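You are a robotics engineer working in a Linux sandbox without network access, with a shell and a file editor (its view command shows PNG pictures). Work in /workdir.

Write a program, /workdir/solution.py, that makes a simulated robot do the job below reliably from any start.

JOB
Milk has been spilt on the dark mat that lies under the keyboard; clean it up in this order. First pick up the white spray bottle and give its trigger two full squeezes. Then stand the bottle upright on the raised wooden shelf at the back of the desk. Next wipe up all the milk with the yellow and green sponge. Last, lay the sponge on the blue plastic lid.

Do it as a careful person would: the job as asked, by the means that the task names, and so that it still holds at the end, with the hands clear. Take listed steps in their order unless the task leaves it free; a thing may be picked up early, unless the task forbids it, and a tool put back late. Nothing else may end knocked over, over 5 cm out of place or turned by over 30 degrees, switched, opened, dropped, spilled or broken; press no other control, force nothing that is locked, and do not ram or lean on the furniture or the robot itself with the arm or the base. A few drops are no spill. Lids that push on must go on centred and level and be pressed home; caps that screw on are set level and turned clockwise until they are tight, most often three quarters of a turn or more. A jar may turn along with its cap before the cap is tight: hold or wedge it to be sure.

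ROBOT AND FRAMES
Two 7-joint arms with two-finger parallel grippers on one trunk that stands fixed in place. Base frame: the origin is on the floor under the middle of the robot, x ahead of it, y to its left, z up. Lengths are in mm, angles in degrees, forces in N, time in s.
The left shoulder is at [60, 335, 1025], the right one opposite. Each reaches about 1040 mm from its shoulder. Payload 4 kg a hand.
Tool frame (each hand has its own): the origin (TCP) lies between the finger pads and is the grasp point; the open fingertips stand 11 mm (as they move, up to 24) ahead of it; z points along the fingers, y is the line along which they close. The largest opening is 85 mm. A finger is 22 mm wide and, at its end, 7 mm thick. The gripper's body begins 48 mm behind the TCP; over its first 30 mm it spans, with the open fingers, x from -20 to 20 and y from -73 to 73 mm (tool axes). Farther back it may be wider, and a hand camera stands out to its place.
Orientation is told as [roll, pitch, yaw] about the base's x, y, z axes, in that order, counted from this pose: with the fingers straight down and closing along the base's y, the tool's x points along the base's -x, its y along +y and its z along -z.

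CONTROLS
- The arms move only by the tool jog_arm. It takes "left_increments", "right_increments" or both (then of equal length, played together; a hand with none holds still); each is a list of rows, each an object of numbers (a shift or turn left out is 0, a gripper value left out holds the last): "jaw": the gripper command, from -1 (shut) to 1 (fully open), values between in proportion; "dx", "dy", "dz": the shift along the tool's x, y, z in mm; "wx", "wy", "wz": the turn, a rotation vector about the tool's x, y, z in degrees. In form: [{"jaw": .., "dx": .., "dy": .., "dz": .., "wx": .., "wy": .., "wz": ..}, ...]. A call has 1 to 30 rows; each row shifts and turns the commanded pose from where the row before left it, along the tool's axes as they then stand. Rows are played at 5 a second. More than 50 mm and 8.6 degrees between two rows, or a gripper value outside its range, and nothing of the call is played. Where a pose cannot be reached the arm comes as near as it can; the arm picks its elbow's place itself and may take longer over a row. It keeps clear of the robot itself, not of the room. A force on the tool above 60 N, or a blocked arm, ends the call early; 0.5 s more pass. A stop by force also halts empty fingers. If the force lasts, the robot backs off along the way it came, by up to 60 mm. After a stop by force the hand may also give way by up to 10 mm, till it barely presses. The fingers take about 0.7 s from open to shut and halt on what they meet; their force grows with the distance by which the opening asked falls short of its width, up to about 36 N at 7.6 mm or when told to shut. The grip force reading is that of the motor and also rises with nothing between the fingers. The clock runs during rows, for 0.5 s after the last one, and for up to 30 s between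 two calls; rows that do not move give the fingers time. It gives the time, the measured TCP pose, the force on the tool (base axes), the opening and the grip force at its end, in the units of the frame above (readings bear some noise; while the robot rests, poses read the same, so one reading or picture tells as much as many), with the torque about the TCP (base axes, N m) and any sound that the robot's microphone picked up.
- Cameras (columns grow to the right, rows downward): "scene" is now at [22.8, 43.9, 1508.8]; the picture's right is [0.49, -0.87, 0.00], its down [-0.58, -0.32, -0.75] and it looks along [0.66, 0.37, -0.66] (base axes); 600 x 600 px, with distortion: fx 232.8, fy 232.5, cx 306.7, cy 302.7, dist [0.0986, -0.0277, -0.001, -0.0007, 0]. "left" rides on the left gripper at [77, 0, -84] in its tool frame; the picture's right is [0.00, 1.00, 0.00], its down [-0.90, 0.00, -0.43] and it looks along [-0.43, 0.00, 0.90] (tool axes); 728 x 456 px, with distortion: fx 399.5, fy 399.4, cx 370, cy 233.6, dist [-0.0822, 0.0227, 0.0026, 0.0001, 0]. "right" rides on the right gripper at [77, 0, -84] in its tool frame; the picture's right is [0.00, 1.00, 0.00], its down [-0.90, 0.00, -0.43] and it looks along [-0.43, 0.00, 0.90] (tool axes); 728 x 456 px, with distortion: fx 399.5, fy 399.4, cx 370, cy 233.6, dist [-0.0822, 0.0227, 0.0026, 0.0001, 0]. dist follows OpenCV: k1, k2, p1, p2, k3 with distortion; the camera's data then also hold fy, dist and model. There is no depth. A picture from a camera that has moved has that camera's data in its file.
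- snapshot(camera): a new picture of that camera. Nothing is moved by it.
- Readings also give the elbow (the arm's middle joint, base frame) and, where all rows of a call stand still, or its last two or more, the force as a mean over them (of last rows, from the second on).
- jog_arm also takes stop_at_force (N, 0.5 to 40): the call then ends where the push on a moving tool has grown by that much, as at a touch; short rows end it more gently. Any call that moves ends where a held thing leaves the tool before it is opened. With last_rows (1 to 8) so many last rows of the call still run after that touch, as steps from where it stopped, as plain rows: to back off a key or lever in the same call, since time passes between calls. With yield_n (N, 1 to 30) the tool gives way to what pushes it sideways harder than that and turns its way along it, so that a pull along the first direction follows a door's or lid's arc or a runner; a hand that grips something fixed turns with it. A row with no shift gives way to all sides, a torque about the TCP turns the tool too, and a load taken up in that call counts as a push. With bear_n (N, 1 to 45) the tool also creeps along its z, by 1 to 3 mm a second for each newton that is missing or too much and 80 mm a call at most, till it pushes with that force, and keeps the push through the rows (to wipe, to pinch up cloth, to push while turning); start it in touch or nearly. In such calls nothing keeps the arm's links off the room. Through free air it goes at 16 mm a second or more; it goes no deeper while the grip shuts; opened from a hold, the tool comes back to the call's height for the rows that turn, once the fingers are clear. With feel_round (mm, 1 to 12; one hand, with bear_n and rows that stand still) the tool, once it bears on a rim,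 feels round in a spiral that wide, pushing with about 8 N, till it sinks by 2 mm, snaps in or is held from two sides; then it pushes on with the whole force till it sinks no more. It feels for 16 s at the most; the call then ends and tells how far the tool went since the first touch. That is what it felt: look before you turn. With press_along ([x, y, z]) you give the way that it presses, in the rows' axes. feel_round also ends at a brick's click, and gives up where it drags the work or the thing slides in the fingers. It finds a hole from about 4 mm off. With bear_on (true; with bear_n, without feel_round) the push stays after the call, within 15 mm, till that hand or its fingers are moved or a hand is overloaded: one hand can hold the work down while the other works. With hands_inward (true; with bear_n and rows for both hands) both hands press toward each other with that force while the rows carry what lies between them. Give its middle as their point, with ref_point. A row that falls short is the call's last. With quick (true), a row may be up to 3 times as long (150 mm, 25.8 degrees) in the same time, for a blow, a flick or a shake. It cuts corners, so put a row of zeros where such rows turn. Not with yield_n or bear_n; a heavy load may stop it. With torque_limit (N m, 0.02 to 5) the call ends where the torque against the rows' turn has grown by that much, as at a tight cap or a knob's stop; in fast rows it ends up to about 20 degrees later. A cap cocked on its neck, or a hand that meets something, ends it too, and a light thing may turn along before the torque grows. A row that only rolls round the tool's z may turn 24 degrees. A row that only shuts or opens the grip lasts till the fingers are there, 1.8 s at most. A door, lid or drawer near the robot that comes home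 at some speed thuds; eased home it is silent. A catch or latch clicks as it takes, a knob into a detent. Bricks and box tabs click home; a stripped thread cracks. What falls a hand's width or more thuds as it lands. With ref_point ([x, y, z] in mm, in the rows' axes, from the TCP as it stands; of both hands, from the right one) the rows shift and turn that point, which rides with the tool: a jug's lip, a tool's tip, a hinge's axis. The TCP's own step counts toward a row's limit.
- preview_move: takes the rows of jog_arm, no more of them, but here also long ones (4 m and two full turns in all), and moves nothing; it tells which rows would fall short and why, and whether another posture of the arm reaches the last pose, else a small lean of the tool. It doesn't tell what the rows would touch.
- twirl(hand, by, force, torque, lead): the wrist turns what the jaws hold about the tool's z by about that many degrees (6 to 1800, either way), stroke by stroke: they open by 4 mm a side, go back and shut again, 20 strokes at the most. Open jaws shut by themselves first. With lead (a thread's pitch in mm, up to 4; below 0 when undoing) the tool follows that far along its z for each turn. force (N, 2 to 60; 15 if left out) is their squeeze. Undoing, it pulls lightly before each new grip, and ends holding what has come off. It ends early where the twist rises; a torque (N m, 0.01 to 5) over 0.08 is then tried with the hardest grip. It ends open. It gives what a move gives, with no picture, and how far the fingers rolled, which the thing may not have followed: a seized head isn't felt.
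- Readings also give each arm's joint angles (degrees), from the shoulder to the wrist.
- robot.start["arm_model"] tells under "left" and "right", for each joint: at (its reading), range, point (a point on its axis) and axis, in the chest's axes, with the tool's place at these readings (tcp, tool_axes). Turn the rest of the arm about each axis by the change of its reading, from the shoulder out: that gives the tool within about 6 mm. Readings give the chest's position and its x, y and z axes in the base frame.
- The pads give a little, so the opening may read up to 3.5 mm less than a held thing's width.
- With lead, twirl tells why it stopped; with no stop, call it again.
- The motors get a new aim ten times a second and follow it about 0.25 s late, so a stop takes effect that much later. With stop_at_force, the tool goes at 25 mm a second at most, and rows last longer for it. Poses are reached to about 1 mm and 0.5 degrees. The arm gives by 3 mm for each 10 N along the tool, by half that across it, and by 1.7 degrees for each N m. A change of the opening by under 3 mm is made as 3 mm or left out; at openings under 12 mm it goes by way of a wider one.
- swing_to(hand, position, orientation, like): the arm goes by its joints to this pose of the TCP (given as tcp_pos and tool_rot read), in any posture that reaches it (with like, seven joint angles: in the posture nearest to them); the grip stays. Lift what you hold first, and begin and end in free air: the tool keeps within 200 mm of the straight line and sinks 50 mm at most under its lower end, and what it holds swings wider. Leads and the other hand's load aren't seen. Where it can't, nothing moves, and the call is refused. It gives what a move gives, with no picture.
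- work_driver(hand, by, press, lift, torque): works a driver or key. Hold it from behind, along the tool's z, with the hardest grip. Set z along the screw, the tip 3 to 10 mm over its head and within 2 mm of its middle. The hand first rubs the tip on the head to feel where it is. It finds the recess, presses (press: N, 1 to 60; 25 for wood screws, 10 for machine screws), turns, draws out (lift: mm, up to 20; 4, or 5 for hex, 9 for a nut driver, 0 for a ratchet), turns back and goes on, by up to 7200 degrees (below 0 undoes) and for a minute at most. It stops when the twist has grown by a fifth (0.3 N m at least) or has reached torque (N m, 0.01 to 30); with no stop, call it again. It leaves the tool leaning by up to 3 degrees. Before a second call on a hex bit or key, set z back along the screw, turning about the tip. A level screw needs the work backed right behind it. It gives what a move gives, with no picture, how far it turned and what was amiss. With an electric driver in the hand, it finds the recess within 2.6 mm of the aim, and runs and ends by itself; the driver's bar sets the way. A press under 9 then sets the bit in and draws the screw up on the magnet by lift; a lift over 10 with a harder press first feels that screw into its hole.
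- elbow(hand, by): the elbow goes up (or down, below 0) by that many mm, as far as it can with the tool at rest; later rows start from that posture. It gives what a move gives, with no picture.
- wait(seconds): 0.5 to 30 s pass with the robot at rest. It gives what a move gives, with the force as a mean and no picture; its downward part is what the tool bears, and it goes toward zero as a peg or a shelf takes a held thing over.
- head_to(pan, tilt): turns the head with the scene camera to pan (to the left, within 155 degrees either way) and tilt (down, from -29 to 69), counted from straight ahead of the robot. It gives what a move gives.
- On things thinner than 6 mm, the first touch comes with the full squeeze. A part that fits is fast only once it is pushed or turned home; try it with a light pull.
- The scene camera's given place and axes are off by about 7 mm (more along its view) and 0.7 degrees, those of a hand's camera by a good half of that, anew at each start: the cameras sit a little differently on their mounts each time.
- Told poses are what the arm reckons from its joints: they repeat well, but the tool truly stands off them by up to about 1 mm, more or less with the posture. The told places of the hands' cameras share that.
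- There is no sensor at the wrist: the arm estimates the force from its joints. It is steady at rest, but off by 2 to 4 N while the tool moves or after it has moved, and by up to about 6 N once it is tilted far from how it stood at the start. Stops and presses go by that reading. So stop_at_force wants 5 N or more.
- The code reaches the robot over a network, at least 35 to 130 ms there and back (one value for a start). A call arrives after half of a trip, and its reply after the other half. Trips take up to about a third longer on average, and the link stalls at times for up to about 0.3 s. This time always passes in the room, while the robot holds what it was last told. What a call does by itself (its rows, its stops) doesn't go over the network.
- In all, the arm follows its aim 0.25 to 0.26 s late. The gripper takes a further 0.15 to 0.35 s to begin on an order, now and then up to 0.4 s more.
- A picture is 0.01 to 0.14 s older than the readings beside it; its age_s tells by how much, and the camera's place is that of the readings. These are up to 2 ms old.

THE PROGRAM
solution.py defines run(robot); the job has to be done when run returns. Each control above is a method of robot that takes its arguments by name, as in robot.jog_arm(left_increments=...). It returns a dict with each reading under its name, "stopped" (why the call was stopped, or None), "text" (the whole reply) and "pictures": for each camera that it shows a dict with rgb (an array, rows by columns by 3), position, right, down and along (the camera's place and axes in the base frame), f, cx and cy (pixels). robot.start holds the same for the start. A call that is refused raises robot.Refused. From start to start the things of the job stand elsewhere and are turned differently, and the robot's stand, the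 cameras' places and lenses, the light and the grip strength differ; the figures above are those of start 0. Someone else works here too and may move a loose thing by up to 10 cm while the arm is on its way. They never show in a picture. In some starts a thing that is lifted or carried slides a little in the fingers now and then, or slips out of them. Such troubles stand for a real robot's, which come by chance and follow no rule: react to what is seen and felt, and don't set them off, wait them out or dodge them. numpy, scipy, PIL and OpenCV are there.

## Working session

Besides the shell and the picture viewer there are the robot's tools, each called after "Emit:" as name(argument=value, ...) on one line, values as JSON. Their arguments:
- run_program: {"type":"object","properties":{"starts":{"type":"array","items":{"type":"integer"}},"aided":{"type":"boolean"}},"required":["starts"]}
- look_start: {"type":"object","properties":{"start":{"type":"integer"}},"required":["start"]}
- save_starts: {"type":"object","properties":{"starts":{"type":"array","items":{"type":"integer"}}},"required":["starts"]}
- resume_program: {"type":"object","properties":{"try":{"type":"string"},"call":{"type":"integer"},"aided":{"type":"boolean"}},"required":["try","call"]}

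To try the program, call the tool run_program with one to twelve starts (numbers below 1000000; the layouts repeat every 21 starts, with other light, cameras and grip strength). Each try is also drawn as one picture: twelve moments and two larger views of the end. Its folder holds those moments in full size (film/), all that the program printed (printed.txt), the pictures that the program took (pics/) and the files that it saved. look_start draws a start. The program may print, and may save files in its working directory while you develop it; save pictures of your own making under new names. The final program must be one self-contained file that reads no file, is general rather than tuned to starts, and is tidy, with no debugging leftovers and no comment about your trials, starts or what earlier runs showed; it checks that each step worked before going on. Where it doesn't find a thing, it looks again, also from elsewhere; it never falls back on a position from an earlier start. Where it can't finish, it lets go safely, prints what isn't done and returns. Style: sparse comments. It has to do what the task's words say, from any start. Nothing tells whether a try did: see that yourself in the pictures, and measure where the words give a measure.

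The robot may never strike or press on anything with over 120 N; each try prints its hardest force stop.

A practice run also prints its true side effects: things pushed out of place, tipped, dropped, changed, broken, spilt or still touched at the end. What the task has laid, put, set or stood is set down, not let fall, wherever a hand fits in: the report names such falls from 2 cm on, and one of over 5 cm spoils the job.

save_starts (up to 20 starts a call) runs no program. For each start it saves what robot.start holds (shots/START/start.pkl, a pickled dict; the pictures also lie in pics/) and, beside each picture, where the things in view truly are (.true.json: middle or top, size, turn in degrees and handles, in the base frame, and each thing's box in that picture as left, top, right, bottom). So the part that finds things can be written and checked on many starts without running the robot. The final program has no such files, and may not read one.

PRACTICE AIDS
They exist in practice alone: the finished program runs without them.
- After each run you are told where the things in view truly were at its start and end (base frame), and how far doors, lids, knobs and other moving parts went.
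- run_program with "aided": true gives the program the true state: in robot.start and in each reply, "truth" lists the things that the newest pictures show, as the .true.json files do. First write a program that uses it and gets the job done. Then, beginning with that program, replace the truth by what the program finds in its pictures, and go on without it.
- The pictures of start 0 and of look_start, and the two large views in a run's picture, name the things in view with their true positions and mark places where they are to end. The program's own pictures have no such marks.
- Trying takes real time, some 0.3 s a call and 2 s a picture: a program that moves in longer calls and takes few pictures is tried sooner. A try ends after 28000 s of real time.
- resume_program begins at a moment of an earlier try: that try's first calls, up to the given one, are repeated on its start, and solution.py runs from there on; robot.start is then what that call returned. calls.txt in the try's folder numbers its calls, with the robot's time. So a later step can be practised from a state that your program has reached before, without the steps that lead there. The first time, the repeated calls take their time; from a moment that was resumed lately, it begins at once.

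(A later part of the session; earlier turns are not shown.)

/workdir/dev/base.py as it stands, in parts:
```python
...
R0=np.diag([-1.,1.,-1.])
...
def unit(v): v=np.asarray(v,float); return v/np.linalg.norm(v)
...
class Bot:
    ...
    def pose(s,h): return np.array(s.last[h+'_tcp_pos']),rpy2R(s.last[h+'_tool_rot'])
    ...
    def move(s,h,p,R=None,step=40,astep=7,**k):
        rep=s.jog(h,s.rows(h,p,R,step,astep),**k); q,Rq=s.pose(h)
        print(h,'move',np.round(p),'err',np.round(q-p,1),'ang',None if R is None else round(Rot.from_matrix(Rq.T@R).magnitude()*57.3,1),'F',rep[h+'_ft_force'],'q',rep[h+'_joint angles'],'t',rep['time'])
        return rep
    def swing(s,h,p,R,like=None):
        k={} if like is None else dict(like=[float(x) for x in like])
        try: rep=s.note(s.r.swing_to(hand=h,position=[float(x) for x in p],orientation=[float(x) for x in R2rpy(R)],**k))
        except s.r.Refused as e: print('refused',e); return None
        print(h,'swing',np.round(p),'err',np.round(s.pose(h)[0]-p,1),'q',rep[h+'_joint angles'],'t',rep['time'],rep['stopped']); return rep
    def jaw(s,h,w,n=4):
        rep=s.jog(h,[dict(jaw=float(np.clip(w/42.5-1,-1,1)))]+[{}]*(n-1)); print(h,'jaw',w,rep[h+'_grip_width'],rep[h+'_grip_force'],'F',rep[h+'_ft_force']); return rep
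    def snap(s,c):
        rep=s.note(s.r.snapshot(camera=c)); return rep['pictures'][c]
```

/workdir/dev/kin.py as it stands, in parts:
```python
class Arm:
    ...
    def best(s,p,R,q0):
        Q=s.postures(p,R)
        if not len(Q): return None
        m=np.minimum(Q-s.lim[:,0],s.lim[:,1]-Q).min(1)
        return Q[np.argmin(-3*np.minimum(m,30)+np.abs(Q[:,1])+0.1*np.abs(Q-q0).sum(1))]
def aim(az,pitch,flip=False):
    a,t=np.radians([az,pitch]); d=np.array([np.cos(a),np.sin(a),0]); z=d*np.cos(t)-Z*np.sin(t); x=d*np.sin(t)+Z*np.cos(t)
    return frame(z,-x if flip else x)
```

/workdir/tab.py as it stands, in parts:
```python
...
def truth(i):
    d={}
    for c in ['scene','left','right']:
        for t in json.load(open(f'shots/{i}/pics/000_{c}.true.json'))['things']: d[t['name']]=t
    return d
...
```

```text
truly, at the end (base frame, mm): spray bottle middle [696.0, 266.0, 840.0], turned -48.0 degrees; spray bottle trigger middle [671.0, 293.0, 930.0], turned to -0.0 degrees (shut 0.0, open 20.0); desk shelf top [884.0, 615.0, 915.0], turned -45.0 degrees; sponge middle [628.0, 80.0, 721.0]; box lid middle [509.0, 410.0, 717.0], turned 45.0 degrees; control key middle [923.0, -94.0, 726.0], slid to -0.0 (shut 0.0, open 4.0); function key middle [925.0, -120.0, 726.0], slid to -0.0 (shut 0.0, open 4.0); shift key middle [943.0, -99.0, 727.0], slid to -0.0 (shut 0.0, open 4.0); alt key middle [927.0, -144.0, 726.0], slid to -0.0 (shut 0.0, open 4.0); caps lock key middle [961.0, -93.0, 728.0], slid to -0.0 (shut 0.0, open 4.0); letter z key middle [945.0, -130.0, 727.0], slid to -0.0 (shut 0.0, open 4.0); letter a key middle [963.0, -119.0, 728.0], slid to -0.0 (shut 0.0, open 4.0); tab key middle [980.0, -89.0, 729.0], slid to -0.0 (shut 0.0, open 4.0); letter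 x key middle [947.0, -149.0, 727.0], slid to -0.0 (shut 0.0, open 4.0); letter s key middle [965.0, -138.0, 728.0], slid to -0.0 (shut 0.0, open 4.0); letter q key middle [982.0, -113.0, 729.0], slid to -0.0 (shut 0.0, open 4.0)
truly, parts that move: spray bottle trigger turns from 0 (shut) to 20 (open) degrees: -0 at the start, -0 to -0 on the way, -0 at the end; loudspeaker volume knob turns from 0 (shut) to 270 (open) degrees: 0 at the start, 0 to 0 on the way, 0 at the end; control key slides from 0 (shut) to 4 (open) mm: -0 at the start, -0 to -0 on the way, -0 at the end; function key slides from 0 (shut) to 4 (open) mm: -0 at the start, -0 to -0 on the way, -0 at the end; shift key slides from 0 (shut) to 4 (open) mm: -0 at the start, -0 to -0 on the way, -0 at the end; alt key slides from 0 (shut) to 4 (open) mm: -0 at the start, -0 to -0 on the way, -0 at the end; caps lock key slides from 0 (shut) to 4 (open) mm: -0 at the start, -0 to -0 on the way, -0 at the end; letter z key slides from 0 (shut) to 4 (open) mm: -0 at the start, -0 to -0 on the way, -0 at the end
699. 262. 959.] err [0.  0.7 0.5] ang 0.5 F [-2.6, 0.7, -8.2] q [143.2, -42.4, 136.5, 88.1, -8.4, 33.7, 61.7] t 27.5
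   REL spray bottle [  -4.    4. -118.] -48.0 0 w 24.1 40.3 t 27.5 
left jaw 85 85.2 0.1 F [-0.9, 1.3, -1.9]
left move [ 665.  300. 1060.] err [ 0.8 -1.   0.3] ang 0.3 F [-1.6, 0.1, -0.2] q [135.9, -32.6, 134.0, 83.3, -12.3, 49.3, 62.3] t 31.2
left swing [ 627.   80. 1051.] err [ 0.1  0.3 -0.4] q [26.9, 47.1, 11.3, 34.2, -8.2, 99.1, -111.9] t 40.7 None
left move [627.  80. 841.] err [-0.3 -0.6  0.6] ang 0.4 F [-0.2, 0.5, 0.1] q [28.3, 52.8, 10.6, 61.7, -9.4, 66.7, -109.4] t 42.4
SMOVED? [0. 0. 0.]
left move [627.  80. 787.] err [-0.5 -0.7  0.2] ang 0.4 F [-2.4, -1.0, 0.6] q [28.5, 56.1, 10.3, 65.5, -10.0, 58.9, -108.6] t 43.7
left move [627.  80. 737.] err [0.3 0.5 0.4] ang 0.3 F [-0.5, 0.3, 0.8] q [28.3, 60.4, 10.0, 66.4, -10.8, 53.9, -107.9] t 44.8
SMOVED2? [0. 0. 0.]
left jaw 45 46.8 6.4 F [-1.9, -0.3, 4.6]
   REL sponge [  0.  -0. -19.] None None w 46.8 6.4 t 47.4 
left move [627.  80. 752.] err [-0.4  0.  -3.3] ang 0.5 F [-1.7, -1.4, -0.7] q [28.5, 59.7, 10.4, 65.4, -10.8, 56.1, -108.7] t 48.1
   REL sponge [ -1.  -1. -22.] None None w 46.8 5.7 t 48.1 
left move [627.  80. 782.] err [-0.5  0.   0.6] ang 0.2 F [-0.7, -0.4, -0.7] q [28.6, 56.8, 10.7, 64.9, -10.4, 59.3, -108.4] t 49.1
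   REL sponge [  0.  -1. -23.] None None w 46.4 4.5 t 49.1 
left move [627.  80. 837.] err [-0.5 -0.3 -0.6] ang 0.3 F [-2.3, 1.1, 0.2] q [28.1, 52.9, 9.8, 62.3, -8.5, 65.6, -109.7] t 50.3
   REL sponge [  0.  -1. -22.] None None w 46.4 4.9 t 50.3 
left move [581. 101. 887.] err [ 0.6  0.2 -0.7] ang 0.3 F [-1.1, -0.1, 0.0] q [29.1, 42.9, 10.4, 73.2, -7.8, 64.4, -109.6] t 51.6
   REL sponge [  0.  -1. -22.] None None w 46.4 4.8 t 51.6 
left move [627.  80. 837.] err [ 0.3 -0.6  1. ] ang 0.5 F [-1.1, 0.5, 0.5] q [28.0, 52.7, 9.9, 62.6, -9.1, 65.3, -109.2] t 53.0
   REL sponge [ -0.  -1. -23.] None None w 46.4 4.4 t 53.0 
left move [627.  80. 782.] err [-0.6  0.5  0.2] ang 0.3 F [-1.7, 0.2, 0.2] q [28.2, 56.4, 9.8, 65.8, -9.7, 58.2, -108.7] t 54.1
   REL sponge [ -0.  -0. -22.] None None w 46.4 5.6 t 54.1 
left move [627.  80. 737.] err [ 1.3 -0.2  2.6] ang 0.4 F [-2.5, -1.5, 5.9] q [28.4, 60.4, 10.0, 65.7, -10.3, 54.6, -109.0] t 55.3
   REL sponge [ -0.  -1. -19.] None None w 46.8 6.9 t 55.3 
left jaw 85 85.2 0.0 F [-2.4, -1.3, 1.5]
left move [627.  80. 837.] err [-0.7  0.6 -3.9] ang 0.1 F [-1.3, -1.6, -1.0] q [28.6, 53.0, 10.9, 63.0, -9.6, 64.9, -109.0] t 59.3

start 9: the program ran to its end; ended at 37 s after 20 calls; force stops 0; side effects: sponge was laid on the spill, not wiped over it; picture: runs/005_start9/film.png
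truly, at the start (base frame, mm): spray bottle middle [710.0, 272.0, 840.0], turned -9.0 degrees; spray bottle trigger middle [674.0, 278.0, 930.0], turned to -0.0 degrees (shut 0.0, open 20.0); desk shelf top [884.0, 616.0, 915.0], turned -45.0 degrees; sponge middle [560.0, 163.0, 721.0]; box lid middle [509.0, 410.0, 717.0], turned 45.0 degrees
truly, at the end (base frame, mm): spray bottle middle [711.0, 272.0, 840.0], turned -9.0 degrees; spray bottle trigger middle [674.0, 278.0, 930.0], turned to -0.0 degrees (shut 0.0, open 20.0); desk shelf top [884.0, 616.0, 915.0], turned -45.0 degrees; sponge middle [560.0, 163.0, 721.0]; box lid middle [509.0, 410.0, 717.0], turned 45.0 degrees
truly, parts that move: spray bottle trigger turns from 0 (shut) to 20 (open) degrees: -0 at the start, -0 to -0 on the way, -0 at the end; loudspeaker volume knob turns from 0 (shut) to 270 (open) degrees: 0 at the start, 0 to 0 on the way, 0 at the end
-0.8, 72.1, -1.6, 49.9, 5.2] t 16.0
MOVED3? [0. 0. 0.]
left jaw 0 24.1 29.7 F [-1.0, -1.5, 1.3]
   REL spray bottle [  -8.    1. -119.] -9.0 0 w 24.1 29.7 t 19.0 
left move [718. 271. 974.] err [-0.2  0.1 -0.5] ang 0.2 F [0.2, -3.1, -6.6] q [4.0, 37.3, -0.6, 70.3, -1.4, 52.4, 5.0] t 20.1
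   REL spray bottle [  -8.    2. -120.] -9.0 0 w 24.1 29.8 t 20.1 
left move [ 718.  271. 1004.] err [ 0.1 -0.2  0.8] ang 0.3 F [0.1, -1.5, -7.8] q [3.9, 36.3, -0.8, 66.2, -1.4, 57.7, 5.5] t 21.2
   REL spray bottle [  -8.    2. -119.] -9.0 0 w 24.1 29.8 t 21.2 
left move [ 668.  276. 1004.] err [ 0.3 -0.   0. ] ang 0.7 F [1.5, -0.6, -6.9] q [3.7, 29.7, -0.9, 77.8, -1.2, 53.1, 4.9] t 22.4
   REL spray bottle [  -9.    2. -119.] -9.0 1 w 24.1 29.7 t 22.4 
left move [ 618.  280. 1004.] err [-0.3  0.5 -0.6] ang 0.3 F [1.5, -1.4, -5.5] q [2.8, 22.7, -1.5, 89.6, -1.5, 47.5, 5.7] t 23.6
   REL spray bottle [  -7.    2. -119.] -9.0 0 w 24.1 30.2 t 23.6 
left move [ 618.  280. 1059.] err [-0.5 -0.5 -0.1] ang 0.4 F [-0.7, -0.7, -7.0] q [3.0, 20.3, -1.4, 82.6, -1.4, 56.7, 5.3] t 24.9
   REL spray bottle [  -7.    2. -120.] -9.0 0 w 24.1 29.7 t 24.9 
left move [ 618.  280. 1159.] err [ 0.3  0.7 -0.2] ang 0.1 F [-0.1, -1.1, -6.8] q [3.1, 19.7, -1.2, 65.2, -1.4, 75.1, 5.0] t 26.9
   REL spray bottle [  -8.    2. -120.] -9.0 0 w 24.1 29.8 t 26.9 
left move [ 668.  276. 1159.] err [ 0.4 -0.4 -0.1] ang 0.4 F [-0.7, -0.7, -7.5] q [3.9, 27.7, -0.6, 52.7, -1.2, 79.7, 4.2] t 28.1
   REL spray bottle [  -8.    2. -119.] -9.0 0 w 24.1 29.7 t 28.1 
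left move [ 668.  276. 1059.] err [-0.7  0.6  0. ] ang 0.4 F [-0.4, -1.6, -7.0] q [3.1, 27.6, -1.3, 71.1, -1.6, 61.6, 5.4] t 29.7
   REL spray bottle [  -8.    1. -119.] -9.0 0 w 24.1 30.1 t 29.7 
left move [ 718.  271. 1004.] err [0.1 0.3 0.6] ang 0.3 F [-0.9, 0.2, -7.9] q [3.9, 36.2, -0.9, 66.4, -1.0, 57.5, 5.0] t 31.2
   REL spray bottle [  -7.    2. -120.] -9.0 0 w 24.1 29.9 t 31.2 
left move [718. 271. 969.] err [ 0.6 -0.3 -1. ] ang 0.2 F [-0.1, 0.2, -6.9] q [3.9, 37.7, -0.9, 70.5, -1.0, 51.9, 5.1] t 32.4
   REL spray bottle [  -8.    3. -119.] -9.0 0 w 24.1 29.4 t 32.4 
left move [718. 271. 959.] err [-0.   0.5  1.9] ang 0.4 F [1.1, -2.0, -6.8] q [3.4, 37.8, -1.3, 71.9, -1.4, 50.2, 5.5] t 33.2
   REL spray bottle [  -8.    1. -120.] -9.0 0 w 24.1 29.6 t 33.2 
left jaw 85 85.3 0.0 F [0.7, -1.5, -0.5]
left move [ 691.  275. 1074.] err [-0.8 -0.2 -0.5] ang 0.0 F [1.0, -1.2, -0.3] q [3.4, 30.5, -1.1, 63.6, -1.1, 65.9, 5.0] t 36.7
sponge near bottle

start 11: the program ran to its end; ended at 30 s after 20 calls; force stops 0; side effects: sponge was laid on the spill, not wiped over it; picture: runs/005_start11/film.png
truly, at the start (base frame, mm): spray bottle middle [658.0, 346.0, 840.0], turned 90.0 degrees; spray bottle trigger middle [658.0, 309.0, 930.0], turned to -0.0 degrees (shut 0.0, open 20.0); desk shelf top [849.0, 721.0, 915.0], turned -45.0 degrees; sponge middle [537.0, 232.0, 721.0]; box lid middle [474.0, 516.0, 717.0], turned 45.0 degrees
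truly, at the end (base frame, mm): spray bottle middle [658.0, 345.0, 840.0], turned 90.0 degrees; spray bottle trigger middle [658.0, 309.0, 930.0], turned to -0.0 degrees (shut 0.0, open 20.0); desk shelf top [849.0, 721.0, 915.0], turned -45.0 degrees; sponge middle [537.0, 232.0, 721.0]; box lid middle [474.0, 516.0, 717.0], turned 45.0 degrees
truly, parts that move: spray bottle trigger turns from 0 (shut) to 20 (open) degrees: -0 at the start, -0 to -0 on the way, -0 at the end; loudspeaker volume knob turns from 0 (shut) to 270 (open) degrees: 0 at the start, 0 to 0 on the way, 0 at the end
[0. 0. 0.]
left jaw 0 23.9 44.1 F [-0.3, -1.1, 0.4]
   REL spray bottle [   0.   -8. -119.] 90.0 0 w 23.9 44.1 t 13.6 
left move [658. 354. 974.] err [-0.7  1.  -2.7] ang 0.2 F [-0.8, 0.1, -9.9] q [30.5, 52.2, 35.0, 57.5, 12.9, 81.1, -98.6] t 14.4
   REL spray bottle [  -0.   -8. -118.] 90.0 0 w 23.9 43.6 t 14.4 
left move [ 658.  354. 1004.] err [ 1.2 -0.6  2.9] ang 0.1 F [-0.1, -0.5, -9.8] q [30.0, 50.9, 35.3, 53.1, 13.3, 85.8, -96.4] t 15.5
   REL spray bottle [  -0.   -7. -119.] 90.0 0 w 23.9 43.9 t 15.5 
left move [ 608.  353. 1004.] err [-0.6 -0.7  0. ] ang 0.3 F [-1.7, 0.9, -10.1] q [35.5, 44.0, 36.5, 68.4, 15.3, 79.1, -100.0] t 16.7
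   REL spray bottle [   1.   -8. -119.] 90.0 0 w 23.9 43.7 t 16.7 
left move [ 558.  352. 1004.] err [-0.7  0.7 -0.3] ang 0.3 F [-1.9, 0.3, -8.5] q [41.1, 38.1, 38.0, 80.6, 18.0, 74.6, -104.2] t 17.9
   REL spray bottle [   1.   -8. -119.] 90.0 0 w 23.9 43.3 t 17.9 
left move [ 558.  352. 1059.] err [0.1 0.3 0.5] ang 0.2 F [-1.0, 0.2, -10.3] q [40.6, 35.5, 38.5, 73.9, 18.7, 82.6, -99.9] t 19.0
   REL spray bottle [  -0.   -8. -118.] 90.0 0 w 23.9 43.6 t 19.0 
left move [ 558.  352. 1159.] err [ 0.9 -0.6 -0.3] ang 0.2 F [-1.7, -0.7, -10.2] q [38.5, 33.3, 39.3, 58.4, 19.7, 97.1, -91.5] t 20.6
   REL spray bottle [   0.   -8. -119.] 90.0 0 w 23.9 43.8 t 20.6 
left move [ 608.  353. 1159.] err [-0.3  0.5 -1. ] ang 0.2 F [-1.8, 0.4, -8.6] q [31.6, 40.9, 38.3, 44.2, 16.5, 101.8, -87.3] t 21.9
   REL spray bottle [   0.   -8. -119.] 90.0 0 w 23.9 43.4 t 21.9 
left move [ 608.  353. 1059.] err [ 0.4 -0.9  0.9] ang 0.3 F [-1.4, -0.4, -8.1] q [35.1, 41.8, 37.6, 61.8, 15.8, 86.3, -96.2] t 23.5
   REL spray bottle [   2.   -8. -119.] 90.0 1 w 23.9 44.0 t 23.5 
left move [ 658.  354. 1004.] err [ 0.6  0.5 -0.5] ang 0.2 F [-1.3, -1.6, -7.7] q [30.3, 50.8, 35.9, 54.2, 12.8, 84.7, -96.4] t 24.9
   REL spray bottle [   0.   -8. -118.] 90.0 0 w 23.9 43.5 t 24.9 
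left move [658. 354. 969.] err [ 0.1 -0.2  0.4] ang 0.2 F [-0.7, -0.2, -9.1] q [30.7, 52.5, 35.6, 57.5, 12.3, 80.9, -98.4] t 25.9
   REL spray bottle [  -0.   -8. -118.] 90.0 0 w 23.9 43.5 t 25.9 
left move [658. 354. 959.] err [-0.1 -0.1 -0.4] ang 0.3 F [-1.0, 0.8, -8.1] q [30.8, 52.9, 35.5, 58.6, 12.1, 79.5, -99.0] t 26.7
   REL spray bottle [   0.   -8. -119.] 90.0 0 w 23.9 43.9 t 26.7 
left jaw 85 85.1 0.1 F [-1.0, -0.4, 0.0]
left move [ 658.  303. 1060.] err [-0.2 -1.2 -0.4] ang 0.3 F [-1.4, -0.5, -2.1] q [31.7, 52.1, 36.0, 39.9, 12.2, 98.5, -95.1] t 30.2
sponge near bottle

start 14: the program ran to its end; ended at 62 s after 36 calls; force stops 0; side effects: sponge was laid on the spill, not wiped over it; picture: runs/005_start14/film.png
truly, at the start (base frame, mm): spray bottle middle [732.0, 312.0, 840.0], turned 75.0 degrees; spray bottle trigger middle [722.0, 276.0, 930.0], turned to -0.0 degrees (shut 0.0, open 20.0); desk shelf top [884.0, 616.0, 915.0], turned -45.0 degrees; sponge middle [599.0, 110.0, 721.0]; box lid middle [509.0, 410.0, 717.0], turned 45.0 degrees
truly, at the end (base frame, mm): spray bottle middle [733.0, 313.0, 840.0], turned 74.0 degrees; spray bottle trigger middle [723.0, 277.0, 930.0], turned to -0.0 degrees (shut 0.0, open 20.0); sponge middle [599.0, 111.0, 721.0]; box lid middle [509.0, 410.0, 717.0], turned 45.0 degrees; control key middle [923.0, -94.0, 726.0], slid to -0.0 (shut 0.0, open 4.0); function key middle [926.0, -120.0, 726.0], slid to -0.0 (shut 0.0, open 4.0); shift key middle [943.0, -99.0, 727.0], slid to -0.0 (shut 0.0, open 4.0); caps lock key middle [961.0, -93.0, 728.0], slid to -0.0 (shut 0.0, open 4.0); alt key middle [928.0, -143.0, 726.0], slid to -0.0 (shut 0.0, open 4.0); letter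 z key middle [945.0, -130.0, 727.0], slid to -0.0 (shut 0.0, open 4.0); tab key middle [980.0, -89.0, 729.0], slid to -0.0 (shut 0.0, open 4.0); letter a key middle [964.0, -119.0, 728.0], slid to -0.0 (shut 0.0, open 4.0); letter x key middle [947.0, -149.0, 727.0], slid to -0.0 (shut 0.0, open 4.0)
truly, parts that move: spray bottle trigger turns from 0 (shut) to 20 (open) degrees: -0 at the start, -0 to -0 on the way, -0 at the end; loudspeaker volume knob turns from 0 (shut) to 270 (open) degrees: 0 at the start, 0 to 0 on the way, 0 at the end; control key slides from 0 (shut) to 4 (open) mm: -0 at the start, -0 to -0 on the way, -0 at the end; function key slides from 0 (shut) to 4 (open) mm: -0 at the start, -0 to -0 on the way, -0 at the end; shift key slides from 0 (shut) to 4 (open) mm: -0 at the start, -0 to -0 on the way, -0 at the end; caps lock key slides from 0 (shut) to 4 (open) mm: -0 at the start, -0 to -0 on the way, -0 at the end; alt key slides from 0 (shut) to 4 (open) mm: -0 at the start, -0 to -0 on the way, -0 at the end; letter z key slides from 0 (shut) to 4 (open) mm: -0 at the start, -0 to -0 on the way, -0 at the end
. -118.] 75.0 0 w 30.0 25.5 t 26.6 
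left move [734. 320. 959.] err [-0.1 -0.  -0.3] ang 0.4 F [0.4, 2.8, -6.7] q [37.7, 63.1, 42.6, 51.4, 18.9, 73.8, -95.2] t 27.4
   REL spray bottle [  -2.   -8. -118.] 74.0 0 w 30.0 25.7 t 27.4 
left jaw 85 85.2 0.0 F [3.4, 1.5, 0.8]
left move [ 717.  256. 1045.] err [ 0.9  0.7 -0.6] ang 0.2 F [1.3, 1.3, 1.2] q [39.2, 61.2, 42.7, 36.2, 18.5, 90.9, -90.0] t 30.5
left swing [ 599.  110. 1051.] err [-0.5  0.  -0.1] q [22.3, 39.5, 0.2, 48.6, 0.1, 91.9, 147.5] t 43.1 None
left move [599. 110. 841.] err [-0.3 -0.8  0.4] ang 0.4 F [1.1, 1.9, 1.5] q [22.4, 47.6, 0.7, 72.5, -1.0, 60.0, 148.7] t 45.0
SMOVED? [0. 0. 0.]
left move [599. 110. 787.] err [ 0.7 -0.3 -0.5] ang 0.3 F [0.6, 0.4, 2.1] q [22.2, 52.0, 0.3, 74.6, -0.3, 53.6, 147.8] t 46.0
left move [599. 110. 737.] err [ 0.2  0.  -0.2] ang 0.4 F [0.4, 2.0, 1.8] q [21.9, 56.1, -0.2, 76.6, 0.3, 47.0, 147.3] t 47.1
SMOVED2? [0. 0. 0.]
left jaw 45 47.5 7.1 F [-0.8, 2.1, 3.7]
   REL sponge [ -0.   1. -18.] None None w 47.5 7.1 t 49.6 
left move [599. 110. 752.] err [-0.5  0.7 -2.3] ang 0.4 F [1.6, -0.1, -0.5] q [22.5, 55.1, 1.0, 75.9, -1.1, 49.2, 148.9] t 50.4
   REL sponge [ -0.   0. -22.] None None w 47.2 5.4 t 50.4 
left move [599. 110. 782.] err [-0.4 -0.2  0.2] ang 0.2 F [1.9, 0.9, -0.6] q [22.5, 52.2, 0.7, 75.1, -0.7, 52.7, 148.1] t 51.3
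   REL sponge [  0.   0. -22.] None None w 47.2 4.7 t 51.3 
left move [599. 110. 837.] err [-0.5  0.   0.6] ang 0.3 F [1.2, 0.7, 1.3] q [22.0, 47.7, -0.1, 73.1, 0.1, 59.1, 148.0] t 52.5
   REL sponge [  0.   0. -23.] None None w 47.2 5.2 t 52.5 
left move [553. 129. 887.] err [ 0.4 -0.7 -0.5] ang 0.5 F [1.3, 0.2, 1.0] q [22.8, 38.5, 0.9, 81.7, -0.3, 59.9, 147.7] t 53.8
   REL sponge [ -0.   0. -22.] None None w 47.2 5.0 t 53.8 
left move [599. 110. 837.] err [ 0.2 -0.2  0.2] ang 0.2 F [-1.2, 0.4, 1.4] q [22.2, 47.9, 0.3, 72.8, -0.3, 59.4, 147.7] t 55.1
   REL sponge [ -0.   0. -22.] None None w 47.2 5.2 t 55.1 
left move [599. 110. 782.] err [-0.6 -0.1  0.1] ang 0.3 F [1.0, -0.2, 1.6] q [21.9, 52.1, -0.5, 75.5, 0.5, 52.2, 147.6] t 56.3
   REL sponge [  1.   0. -22.] None None w 47.2 5.0 t 56.3 
left move [599. 110. 737.] err [ 0.8 -0.1  2.7] ang 0.2 F [-2.0, 0.5, 4.7] q [22.4, 56.1, 0.7, 76.0, -0.8, 47.9, 148.2] t 57.4
   REL sponge [  0.   1. -19.] None None w 47.5 6.7 t 57.4 
left jaw 85 85.2 0.0 F [0.8, -0.5, 0.5]
left move [599. 110. 837.] err [ 0.3  0.4 -2.8] ang 0.3 F [1.0, 0.5, -0.5] q [21.7, 48.0, -0.7, 73.1, 0.6, 58.8, 147.7] t 61.6

start 16: the program ran to its end; ended at 38 s after 20 calls; force stops 0; side effects: sponge was laid on the spill, not wiped over it; picture: runs/005_start16/film.png
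truly, at the start (base frame, mm): spray bottle middle [667.0, 280.0, 840.0], turned -28.0 degrees; spray bottle trigger middle [635.0, 298.0, 930.0], turned to -0.0 degrees (shut 0.0, open 20.0); desk shelf top [849.0, 721.0, 915.0], turned -45.0 degrees; sponge middle [513.0, 210.0, 721.0]; box lid middle [474.0, 516.0, 717.0], turned 45.0 degrees
truly, at the end (base frame, mm): spray bottle middle [668.0, 279.0, 840.0], turned -28.0 degrees; spray bottle trigger middle [636.0, 297.0, 930.0], turned to -0.0 degrees (shut 0.0, open 20.0); desk shelf top [849.0, 721.0, 915.0], turned -45.0 degrees; sponge middle [513.0, 210.0, 721.0]; box lid middle [474.0, 516.0, 717.0], turned 45.0 degrees
truly, parts that move: spray bottle trigger turns from 0 (shut) to 20 (open) degrees: -0 at the start, -0 to -0 on the way, -0 at the end; control key slides from 0 (shut) to 4 (open) mm: -0 at the start, -0 to -0 on the way, -0 at the end; loudspeaker volume knob turns from 0 (shut) to 270 (open) degrees: 0 at the start, 0 to 0 on the way, 0 at the end; shift key slides from 0 (shut) to 4 (open) mm: -0 at the start, -0 to -0 on the way, -0 at the end; function key slides from 0 (shut) to 4 (open) mm: -0 at the start, -0 to -0 on the way, -0 at the end; caps lock key slides from 0 (shut) to 4 (open) mm: -0 at the start, -0 to -0 on the way, -0 at the end; tab key slides from 0 (shut) to 4 (open) mm: -0 at the start, -0 to -0 on the way, -0 at the end; letter z key slides from 0 (shut) to 4 (open) mm: -0 at the start, -0 to -0 on the way, -0 at the end
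VED3? [0. 0. 0.]
left jaw 0 24.0 22.5 F [0.0, 1.5, 0.5]
   REL spray bottle [  -7.    3. -119.] -28.0 0 w 24.0 22.5 t 19.2 
left move [674. 276. 974.] err [-0.9 -0.8 -4.2] ang 0.4 F [-0.6, 0.0, -10.2] q [-9.9, 34.3, -17.7, 78.4, 2.0, 50.4, 24.1] t 20.0
   REL spray bottle [  -7.    4. -119.] -29.0 0 w 24.0 23.0 t 20.0 
left move [ 674.  276. 1004.] err [0.6 0.4 3.6] ang 0.2 F [-1.5, 1.3, -8.2] q [-9.8, 32.6, -17.6, 74.2, 1.7, 56.0, 23.5] t 21.0
   REL spray bottle [  -7.    3. -120.] -28.0 0 w 24.0 23.1 t 21.0 
left move [ 624.  281. 1004.] err [ 0.5 -0.3  0.9] ang 0.4 F [-0.3, 1.3, -9.0] q [-12.4, 26.5, -18.7, 84.9, 0.0, 51.9, 24.6] t 22.1
   REL spray bottle [  -7.    3. -120.] -28.0 0 w 24.0 23.5 t 22.1 
left move [ 574.  286. 1004.] err [-1.2  0.4 -0.8] ang 0.2 F [-0.9, 2.7, -8.8] q [-15.7, 20.0, -20.1, 95.3, -2.5, 47.8, 27.0] t 23.3
   REL spray bottle [  -6.    3. -119.] -28.0 0 w 24.0 22.2 t 23.3 
left move [ 574.  286. 1059.] err [ 0.  -0.  -0.7] ang 0.5 F [-2.1, 1.9, -9.2] q [-15.7, 17.4, -20.2, 88.1, -2.9, 57.2, 27.0] t 24.5
   REL spray bottle [  -6.    4. -119.] -29.0 1 w 24.0 23.5 t 24.5 
left move [ 574.  286. 1159.] err [-0.3  1.1  0.3] ang 0.3 F [0.5, 0.8, -8.9] q [-14.8, 15.7, -19.7, 71.7, -3.2, 75.0, 24.9] t 26.2
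   REL spray bottle [  -5.    3. -119.] -28.0 1 w 24.0 22.7 t 26.2 
left move [ 624.  281. 1159.] err [ 0.1 -0.3  0.3] ang 0.2 F [-2.0, 0.9, -7.7] q [-10.9, 23.4, -18.8, 60.7, -0.2, 78.5, 22.6] t 27.6
   REL spray bottle [  -5.    3. -119.] -28.0 1 w 24.0 23.1 t 27.6 
left move [ 624.  281. 1059.] err [ 1.1  0.5 -0.1] ang 0.2 F [-0.1, -0.3, -7.5] q [-12.3, 24.2, -18.7, 78.1, -0.6, 60.5, 24.4] t 29.3
   REL spray bottle [  -5.    3. -120.] -28.0 1 w 24.0 23.1 t 29.3 
left move [ 674.  276. 1004.] err [ 0.  -0.5 -0.5] ang 0.3 F [-2.9, 0.5, -8.5] q [-9.7, 32.7, -17.5, 74.7, 1.3, 55.4, 24.2] t 30.7
   REL spray bottle [  -5.    3. -120.] -28.0 1 w 24.0 23.1 t 30.7 
left move [674. 276. 969.] err [0.4 0.1 1.9] ang 0.3 F [0.0, 0.6, -8.4] q [-9.3, 34.2, -16.8, 78.4, 1.9, 50.2, 23.7] t 32.4
   REL spray bottle [  -6.    4. -120.] -28.0 1 w 24.0 23.4 t 32.4 
left move [674. 276. 959.] err [-0.9 -0.2  0.5] ang 0.3 F [-0.8, 0.2, -6.8] q [-9.4, 34.8, -16.9, 79.4, 1.8, 48.9, 23.9] t 33.3
   REL spray bottle [  -6.    3. -120.] -28.0 0 w 24.0 22.3 t 33.3 
left jaw 85 85.1 0.1 F [-0.4, 0.9, 1.0]
left move [ 650.  289. 1074.] err [-0.8  1.3  0.5] ang 0.2 F [0.2, -1.1, -0.8] q [-13.1, 27.3, -20.1, 70.7, 1.1, 65.0, 24.2] t 37.5
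sponge near bottle

start 17: the program ran to its end; ended at 74 s after 36 calls; force stops 0; side effects: sponge was laid on the spill, not wiped over it; picture: runs/005_start17/film.png
truly, at the start (base frame, mm): spray bottle middle [767.0, 392.0, 840.0], turned 62.0 degrees; spray bottle trigger middle [750.0, 360.0, 930.0], turned to -0.0 degrees (shut 0.0, open 20.0); sponge middle [552.0, 148.0, 721.0]; box lid middle [474.0, 446.0, 717.0], turned 45.0 degrees
truly, at the end (base frame, mm): spray bottle middle [763.0, 383.0, 840.0], turned 62.0 degrees; spray bottle trigger middle [746.0, 351.0, 930.0], turned to -0.0 degrees (shut 0.0, open 20.0); sponge middle [553.0, 148.0, 721.0]; box lid middle [474.0, 446.0, 717.0], turned 45.0 degrees; control key middle [888.0, -58.0, 726.0], slid to -0.0 (shut 0.0, open 4.0); function key middle [890.0, -84.0, 726.0], slid to -0.0 (shut 0.0, open 4.0); shift key middle [907.0, -64.0, 727.0], slid to -0.0 (shut 0.0, open 4.0); alt key middle [892.0, -108.0, 726.0], slid to -0.0 (shut 0.0, open 4.0); caps lock key middle [926.0, -57.0, 728.0], slid to -0.0 (shut 0.0, open 4.0); letter z key middle [910.0, -95.0, 727.0], slid to -0.0 (shut 0.0, open 4.0)
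truly, parts that move: spray bottle trigger turns from 0 (shut) to 20 (open) degrees: -0 at the start, -0 to -0 on the way, -0 at the end; loudspeaker volume knob turns from 0 (shut) to 270 (open) degrees: 0 at the start, 0 to 0 on the way, 0 at the end; control key slides from 0 (shut) to 4 (open) mm: -0 at the start, -0 to -0 on the way, -0 at the end; function key slides from 0 (shut) to 4 (open) mm: -0 at the start, -0 to -0 on the way, -0 at the end; shift key slides from 0 (shut) to 4 (open) mm: -0 at the start, -0 to -0 on the way, -0 at the end; alt key slides from 0 (shut) to 4 (open) mm: -0 at the start, -0 to -0 on the way, -0 at the end; caps lock key slides from 0 (shut) to 4 (open) mm: -0 at the start, -0 to -0 on the way, -0 at the end; letter z key slides from 0 (shut) to 4 (open) mm: -0 at the start, -0 to -0 on the way, -0 at the end
 29.2 20.4 t 36.8 
left move [771. 399. 959.] err [-0.3 -0.8  3.7] ang 0.0 F [1.6, 1.1, 0.8] q [32.1, 55.9, 39.1, 66.0, 27.4, 50.7, -89.7] t 37.5
   REL spray bottle [  -6.  -11. -122.] 62.0 2 w 29.2 20.4 t 37.5 
left jaw 85 85.0 0.1 F [1.5, 1.3, 1.8]
left move [ 740.  341. 1045.] err [-1.1  0.4 -2.7] ang 0.4 F [1.1, 3.3, 0.0] q [38.6, 49.0, 39.8, 64.3, 27.5, 60.9, -87.1] t 43.5
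left swing [ 552.  148. 1051.] err [-0.2  0.3  0.3] q [27.1, 30.2, 12.6, 65.2, -6.1, 85.2, 130.3] t 55.2 None
left move [552. 148. 841.] err [ 0.2 -1.2  0.1] ang 0.2 F [-0.4, 0.2, 1.0] q [26.9, 41.1, 11.3, 86.9, -9.5, 52.9, 133.3] t 57.0
SMOVED? [0. 0. 0.]
left move [552. 148. 787.] err [-0.1  0.6  0.2] ang 0.2 F [-1.3, 2.2, 0.5] q [25.8, 45.8, 9.6, 89.4, -9.8, 45.6, 133.8] t 58.2
left move [552. 148. 737.] err [ 0.3 -0.7  0.2] ang 0.2 F [-1.1, 0.0, 0.4] q [25.7, 50.9, 9.3, 90.3, -11.6, 39.7, 135.1] t 59.4
SMOVED2? [0. 0. 0.]
left jaw 45 47.2 6.9 F [0.1, 0.8, 5.5]
   REL sponge [ -1.   1. -18.] None None w 47.2 6.9 t 62.0 
left move [552. 148. 752.] err [-0.3  0.7 -2.2] ang 0.5 F [-0.2, -0.4, -0.3] q [25.5, 49.4, 9.2, 90.6, -11.0, 40.7, 135.2] t 62.8
   REL sponge [  0.   1. -22.] None None w 46.4 5.5 t 62.8 
left move [552. 148. 782.] err [-0.1  0.6  0.4] ang 0.3 F [-0.3, 0.5, -0.3] q [26.2, 46.3, 9.9, 89.5, -9.8, 45.1, 133.4] t 63.8
   REL sponge [  0.   1. -22.] None None w 46.4 5.8 t 63.8 
left move [552. 148. 837.] err [-0.6 -1.2 -0.2] ang 0.4 F [-0.6, 0.2, -0.8] q [27.3, 41.4, 11.5, 87.3, -9.4, 52.2, 133.6] t 65.0
   REL sponge [ -0.   1. -23.] None None w 46.4 5.4 t 65.0 
left move [505. 166. 887.] err [ 0.   0.  -0.1] ang 0.3 F [0.4, -0.7, 0.4] q [27.5, 31.8, 11.5, 94.9, -7.8, 54.1, 132.6] t 66.4
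   REL sponge [ -0.   0. -23.] None None w 46.4 5.6 t 66.4 
left move [552. 148. 837.] err [ 0.7  0.1 -0.7] ang 0.3 F [-1.1, 1.1, 1.0] q [27.1, 41.6, 11.5, 87.1, -9.4, 52.4, 133.5] t 67.8
   REL sponge [  0.   1. -22.] None None w 46.4 5.4 t 67.8 
left move [552. 148. 782.] err [-0.7  0.8  0.1] ang 0.4 F [-0.8, 0.2, 0.1] q [25.9, 46.2, 9.7, 89.9, -10.2, 44.6, 133.8] t 69.0
   REL sponge [ -0.   1. -23.] None None w 46.4 5.4 t 69.0 
left move [552. 148. 737.] err [ 1.1 -1.   2.8] ang 0.4 F [-0.5, -0.7, 6.4] q [25.8, 50.7, 9.5, 90.2, -11.6, 39.8, 135.4] t 70.2
   REL sponge [ -0.   1. -19.] None None w 47.2 6.9 t 70.2 
left jaw 85 85.0 0.0 F [0.6, -0.1, 0.9]
left move [552. 148. 837.] err [-1.1  0.5 -1.8] ang 0.3 F [0.0, 1.1, 0.0] q [27.1, 41.4, 11.5, 87.7, -9.5, 51.8, 133.6] t 74.0

start 18: the program ran to its end; ended at 64 s after 36 calls; force stops 0; side effects: sponge was laid on the spill, not wiped over it; picture: runs/005_start18/film.png
truly, at the start (base frame, mm): spray bottle middle [752.0, 343.0, 840.0], turned -27.0 degrees; spray bottle trigger middle [719.0, 360.0, 930.0], turned to -0.0 degrees (shut 0.0, open 20.0); desk shelf top [884.0, 686.0, 915.0], turned -45.0 degrees; sponge middle [588.0, 178.0, 721.0]; box lid middle [509.0, 481.0, 717.0], turned 45.0 degrees
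truly, at the end (base frame, mm): spray bottle middle [755.0, 343.0, 840.0], turned -27.0 degrees; spray bottle trigger middle [723.0, 359.0, 930.0], turned to -0.0 degrees (shut 0.0, open 20.0); sponge middle [588.0, 178.0, 721.0]; box lid middle [509.0, 481.0, 717.0], turned 45.0 degrees; control key middle [923.0, -23.0, 726.0], slid to -0.0 (shut 0.0, open 4.0); function key middle [925.0, -49.0, 726.0], slid to -0.0 (shut 0.0, open 4.0); shift key middle [943.0, -29.0, 727.0], slid to -0.0 (shut 0.0, open 4.0); alt key middle [927.0, -73.0, 726.0], slid to -0.0 (shut 0.0, open 4.0); caps lock key middle [961.0, -22.0, 728.0], slid to -0.0 (shut 0.0, open 4.0); letter z key middle [945.0, -60.0, 727.0], slid to -0.0 (shut 0.0, open 4.0)
truly, parts that move: spray bottle trigger turns from 0 (shut) to 20 (open) degrees: -0 at the start, -0 to -0 on the way, -0 at the end; loudspeaker volume knob turns from 0 (shut) to 270 (open) degrees: 0 at the start, 0 to 0 on the way, 0 at the end; control key slides from 0 (shut) to 4 (open) mm: -0 at the start, -0 to -0 on the way, -0 at the end; function key slides from 0 (shut) to 4 (open) mm: -0 at the start, -0 to -0 on the way, -0 at the end; shift key slides from 0 (shut) to 4 (open) mm: -0 at the start, -0 to -0 on the way, -0 at the end; alt key slides from 0 (shut) to 4 (open) mm: -0 at the start, -0 to -0 on the way, -0 at the end; caps lock key slides from 0 (shut) to 4 (open) mm: -0 at the start, -0 to -0 on the way, -0 at the end; letter z key slides from 0 (shut) to 4 (open) mm: -0 at the start, -0 to -0 on the way, -0 at the end
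27.8 t 33.8 
left move [759. 339. 959.] err [ 0.1 -0.1  0.3] ang 0.3 F [0.6, -2.8, -5.7] q [-29.6, 42.9, -33.4, 81.3, -2.6, 27.5, 39.8] t 34.6
   REL spray bottle [  -6.    4. -119.] -27.0 1 w 23.9 28.3 t 34.6 
left jaw 85 85.1 0.1 F [0.7, -2.1, 0.2]
left move [ 713.  363. 1060.] err [ 1.   0.2 -0.5] ang 0.1 F [1.2, -1.1, 0.8] q [-36.6, 32.5, -37.2, 80.0, -5.8, 39.8, 40.0] t 38.9
left swing [ 588.  178. 1051.] err [-0.1  0.   0.1] q [7.6, 35.2, -17.3, 57.9, 9.7, 88.2, 138.8] t 44.7 None
left move [588. 178. 841.] err [0.7 0.7 0.4] ang 0.3 F [-0.8, 0.4, 0.2] q [7.9, 44.9, -14.6, 80.3, 12.6, 56.4, 135.7] t 46.5
SMOVED? [0. 0. 0.]
left move [588. 178. 787.] err [ 0.  -0.9 -0.2] ang 0.4 F [-0.7, -0.5, 0.3] q [7.9, 49.6, -14.3, 82.6, 14.1, 49.7, 135.0] t 47.6
left move [588. 178. 737.] err [-0.1  0.9 -0.7] ang 0.3 F [0.2, 0.2, 0.4] q [9.4, 53.9, -11.6, 84.2, 14.0, 43.2, 134.5] t 48.8
SMOVED2? [0. 0. 0.]
left jaw 45 47.2 7.0 F [-1.1, 0.4, 3.2]
   REL sponge [ -0.  -0. -18.] None None w 47.2 7.0 t 51.4 
left move [588. 178. 752.] err [-1.3  1.2 -2.6] ang 0.2 F [0.7, 0.1, -0.7] q [8.8, 52.7, -12.3, 84.1, 13.7, 44.8, 134.9] t 52.2
   REL sponge [  0.  -0. -22.] None None w 46.8 5.2 t 52.2 
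left move [588. 178. 782.] err [ 0.  -0.3  0.2] ang 0.5 F [-1.5, 0.1, -1.5] q [8.3, 49.8, -13.5, 83.0, 13.4, 48.7, 135.5] t 53.2
   REL sponge [  0.  -1. -23.] None None w 46.8 5.1 t 53.2 
left move [588. 178. 837.] err [ 0.3 -0.2  0. ] ang 0.3 F [0.0, 0.3, -0.5] q [7.7, 45.4, -14.8, 80.2, 12.6, 56.2, 135.6] t 54.4
   REL sponge [  1.   0. -23.] None None w 46.8 5.2 t 54.4 
left move [540. 192. 887.] err [-0.3 -0.8  0.1] ang 0.3 F [0.2, 0.3, -1.3] q [5.8, 35.8, -16.5, 89.0, 11.8, 56.9, 135.2] t 55.8
   REL sponge [  0.  -0. -23.] None None w 46.8 5.8 t 55.8 
left move [588. 178. 837.] err [ 0.4  0.7 -0.1] ang 0.1 F [-1.0, -0.1, -0.1] q [7.8, 45.2, -14.4, 80.7, 12.2, 55.6, 136.1] t 57.2
   REL sponge [  1.   0. -23.] None None w 46.8 5.4 t 57.2 
left move [588. 178. 782.] err [-0.2 -0.5 -0.4] ang 0.2 F [-1.2, -0.5, -0.8] q [8.2, 49.8, -13.7, 83.2, 13.8, 48.5, 134.7] t 58.5
   REL sponge [  0.  -0. -23.] None None w 46.8 5.6 t 58.5 
left move [588. 178. 737.] err [0.5 0.4 2.5] ang 0.2 F [-1.4, -0.3, 5.1] q [8.8, 53.9, -12.8, 83.7, 15.2, 44.2, 133.6] t 59.8
   REL sponge [ -0.  -0. -18.] None None w 47.5 6.1 t 59.8 
left jaw 85 85.1 0.0 F [-0.9, -1.3, 0.1]
left move [588. 178. 837.] err [-0.9  0.4 -1.3] ang 0.2 F [0.3, -0.8, 0.7] q [6.9, 45.5, -16.1, 80.8, 13.6, 55.8, 135.1] t 63.5
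```

```bash
cd /workdir; grep -h MOVED runs/005_*/printed.txt | sort | uniq -c; for s in 17 5; do echo $s; grep "REL spray" runs/005_start$s/printed.txt | cut -c20-; done; for f in runs/005_*; do echo $f $(grep "REL spray" $f/printed.txt | sed -n '1p;11p' | cut -c20-75); done
```

```text
     12 MOVED2? [0. 0. 0.]
     12 MOVED3? [0. 0. 0.]
     12 MOVED? [0. 0. 0.] 0.0
      9 SMOVED2? [0. 0. 0.]
      9 SMOVED? [0. 0. 0.]
17
 [  -4.   -6. -119.] 62.0 0 w 29.2 20.9 t 23.3 
 [  -3.   -7. -120.] 62.0 0 w 29.2 20.9 t 24.1 
 [  -3.   -6. -120.] 62.0 1 w 29.2 21.2 t 25.2 
 [  -4.   -7. -120.] 62.0 0 w 29.2 21.1 t 26.5 
 [  -3.   -7. -119.] 62.0 1 w 29.2 20.1 t 27.7 
 [  -3.   -5. -120.] 62.0 1 w 29.2 20.6 t 29.0 
 [  -3.   -7. -120.] 62.0 0 w 29.2 20.7 t 30.8 
 [  -4.   -6. -120.] 62.0 0 w 29.2 20.7 t 32.0 
 [  -6.  -11. -121.] 62.0 2 w 29.2 20.9 t 33.6 
 [  -6.  -11. -121.] 62.0 2 w 29.2 21.3 t 35.8 
 [  -7.  -10. -121.] 62.0 2 w 29.2 20.4 t 36.8 
 [  -6.  -11. -122.] 62.0 2 w 29.2 20.4 t 37.5 
5
 [   1.   -8. -119.] 99.0 0 w 23.9 19.9 t 16.0 ]
 [   2.   -8. -120.] 99.0 0 w 23.9 19.9 t 17.1 ]
 [   2.   -8. -119.] 99.0 0 w 23.9 20.1 t 18.1 ]
 [   3.   -8. -120.] 99.0 1 w 23.9 20.0 t 19.3 ]
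 [   2.   -8. -120.] 99.0 0 w 23.9 19.6 t 20.5 ]
 [   2.   -9. -119.] 99.0 1 w 23.9 19.7 t 21.8 ]
 [   2.   -9. -120.] 99.0 1 w 23.9 19.3 t 23.6 ]
 [   1.  -10. -120.] 99.0 1 w 23.9 19.6 t 24.8 ]
 [   3.  -10. -120.] 99.0 1 w 23.9 19.8 t 26.6 ]
 [   2.   -9. -120.] 99.0 1 w 23.9 20.0 t 28.0 ]
 [   2.  -10. -120.] 99.0 1 w 23.9 20.0 t 29.2 ]
 [   1.   -9. -120.] 99.0 1 w 23.9 19.9 t 30.0 ]
runs/005_start0 [ -8. -2. -118.] 19.0 0 w 24.0 35.6 t 17.3 [ -8. -2. -119.] 19.0 0 w 24.0 36.2 t 32.5
runs/005_start1 [ 7. -3. -119.] 156.0 0 w 23.9 42.8 t 21.2 [ 7. -4. -119.] 156.0 0 w 23.9 42.3 t 34.7
runs/005_start11 [ 0. -8. -119.] 90.0 0 w 23.9 44.1 t 13.6 [ -0. -8. -118.] 90.0 0 w 23.9 43.5 t 25.9
runs/005_start14 [ -2. -8. -118.] 75.0 0 w 30.0 25.6 t 14.3 [ -2. -8. -118.] 75.0 0 w 30.0 25.5 t 26.6
runs/005_start16 [ -7. 3. -119.] -28.0 0 w 24.0 22.5 t 19.2 [ -6. 4. -120.] -28.0 1 w 24.0 23.4 t 32.4
runs/005_start17 [ -4. -6. -119.] 62.0 0 w 29.2 20.9 t 23.3 [ -7. -10. -121.] 62.0 2 w 29.2 20.4 t 36.8
runs/005_start18 [ -7. 4. -118.] -27.0 0 w 23.9 27.8 t 19.9 [ -5. 4. -119.] -27.0 1 w 23.9 27.8 t 33.8
runs/005_start3 [ -6. -6. -119.] 44.0 0 w 30.0 25.6 t 22.6 [ -7. -6. -119.] 43.0 0 w 30.0 25.0 t 36.2
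runs/005_start5 [ 1. -8. -119.] 99.0 0 w 23.9 19.9 t 16.0 ] [ 2. -10. -120.] 99.0 1 w 23.9 20.0 t 29.2 ]
runs/005_start6 [ 8. 2. -119.] -163.0 0 w 24.0 38.6 t 14.7 ] [ 8. 2. -119.] -163.0 0 w 24.0 38.9 t 27.7 ]
runs/005_start8 [ -5. 5. -118.] -48.0 0 w 24.1 41.1 t 14.2 [ -5. 5. -118.] -48.0 0 w 24.1 40.9 t 26.7
runs/005_start9 [ -8. 1. -119.] -9.0 0 w 24.1 29.7 t 19.0 [ -8. 3. -119.] -9.0 0 w 24.1 29.4 t 32.4
```

```bash
cd /workdir; cat > dev/e4.py <<'E'
LOG=open('log.txt','w'); _p=print
def print(*a): _p(*a,file=LOG,flush=True)
def run(robot):
    b=Bot(robot); A={h:Arm(robot.start,h) for h in ('left','right')}
    def go(h,p,R):
        q=A[h].best(p,R,b.last[h+'_joint angles']); return b.swing(h,p,R,q)
    def bot():
        B=b.truth['spray bottle']; c=np.array(B['centre']); yaw=B['yaw']; a=np.radians(yaw); ex=np.array([np.cos(a),np.sin(a),0]); c[2]=705; return c+3*ex,yaw,ex
    c,yaw,ex=bot(); h='left'; o='right'; L=np.array(b.truth['box lid']['centre'])*[1,1,0];U=unit([1,1,0]);V=unit([-1,1,0])
    b.move(o,[400,-400,1200],R0)
    daz=0 if ex[0]>0 else 180; sg=1 if daz==0 else -1; pitch=25
    R=aim(yaw+daz,pitch); go(h,c+80*Z-110*R[:,2]+150*Z,R); b.move(h,c+80*Z-110*R[:,2],R); b.snap(h)
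    c2,yaw2,ex=bot(); print('MOVED?',c2-c,yaw2-yaw); c=c2; R=aim(yaw2+daz,pitch); p=c-sg*13*ex+80*Z
    b.move(h,p-60*R[:,2],R); print('MOVED2?',bot()[0]-c); b.move(h,p,R,10,stop_at_force=8); print('MOVED3?',bot()[0]-c);b.snap(h)
    b.jaw(h,0,7)
    def rel(n):
        T=b.truth[n]; q,Rq=b.pose(h); print('   REL',n,np.round(Rq.T@(np.array(T['centre'])-q)),T.get('yaw'),T.get('tilt'),'w',b.last[h+'_grip_width'],b.last[h+'_grip_force'],'t',b.last['time'],b.last[h+'_ft_torque'],b.last['text'].split('head pan')[1][22:].replace('\n',' '))
    rel('spray bottle'); d=unit((A[h].S-c)*[1,1,0])
    for dp,t in [(15*Z,0),(45*Z,0),(100*Z+50*d,0),(100*Z+100*d,20),(100*Z+100*d,45),(130*Z+100*d,45),(200*Z+100*d,0),(200*Z+50*d,0),(100*Z+50*d,0),(45*Z,0),(10*Z,0),(0*Z,0)]:
        b.move(h,p+dp,aim(yaw2+daz,pitch+t),20,4); rel('spray bottle')
    b.snap(h); b.jaw(h,85); b.move(h,p-110*R[:,2],R); b.move(h,p-110*R[:,2]+200*Z,R); go(h,np.array([350,500,1200.]),R0)
    h='right'
    def sp():
        S=b.truth['sponge']; k=np.array(S['corners']); e1,e2=k[1]-k[0],k[2]-k[1]; e=e1 if np.linalg.norm(e1)>np.linalg.norm(e2) else e2
        return np.array(S['centre']),np.degrees(np.arctan2(e[1],e[0]))
    s,az=sp(); rad=np.degrees(np.arctan2(*(s-A[h].S)[1::-1])); az=rad+(az-rad+90)%180-90
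    if np.linalg.norm((s-bot()[0])[:2])<190: print('sponge near bottle'); return
    R=aim(az,90,True); go(h,s+280*Z,R); b.move(h,s+120*Z,R); b.snap(h); s2,az2=sp(); print('SMOVED?',s2-s); s=s2;  az=az+(az2-az+90)%180-90; R=aim(az,90,True)
    p=s*[1,1,0]+735*Z; b.move(h,p+50*Z,R); b.move(h,p,R,20); print('SMOVED2?',sp()[0]-s); b.jaw(h,38,7); rel('sponge')
    b.move(h,p+60*Z,R); rel('sponge')
    m=L-63*U-508*V+705*Z; R=aim(45,90,True); b.move(h,m+130*Z-90*U,R); im=b.snap(h)
    b.move(h,m+45*Z-60*U,R); rel('sponge'); b.move(h,m+20*Z-60*U,R,5,stop_at_force=6); rel('sponge'); z=b.pose(h)[0][2]-705
    b.move(h,m+z*Z+60*U,R,10); rel('sponge');b.move(h,m+(z+40)*Z+60*U,R); b.move(h,m+130*Z-90*U,R); b.snap(h); rel('sponge')
    b.move(h,p+60*Z,R); b.move(h,p,R); b.jaw(h,85); b.move(h,p+100*Z,R); b.snap('scene')
E
cat dev/base.py dev/kin.py dev/e4.py > solution.py
```

```text
(no output)
```

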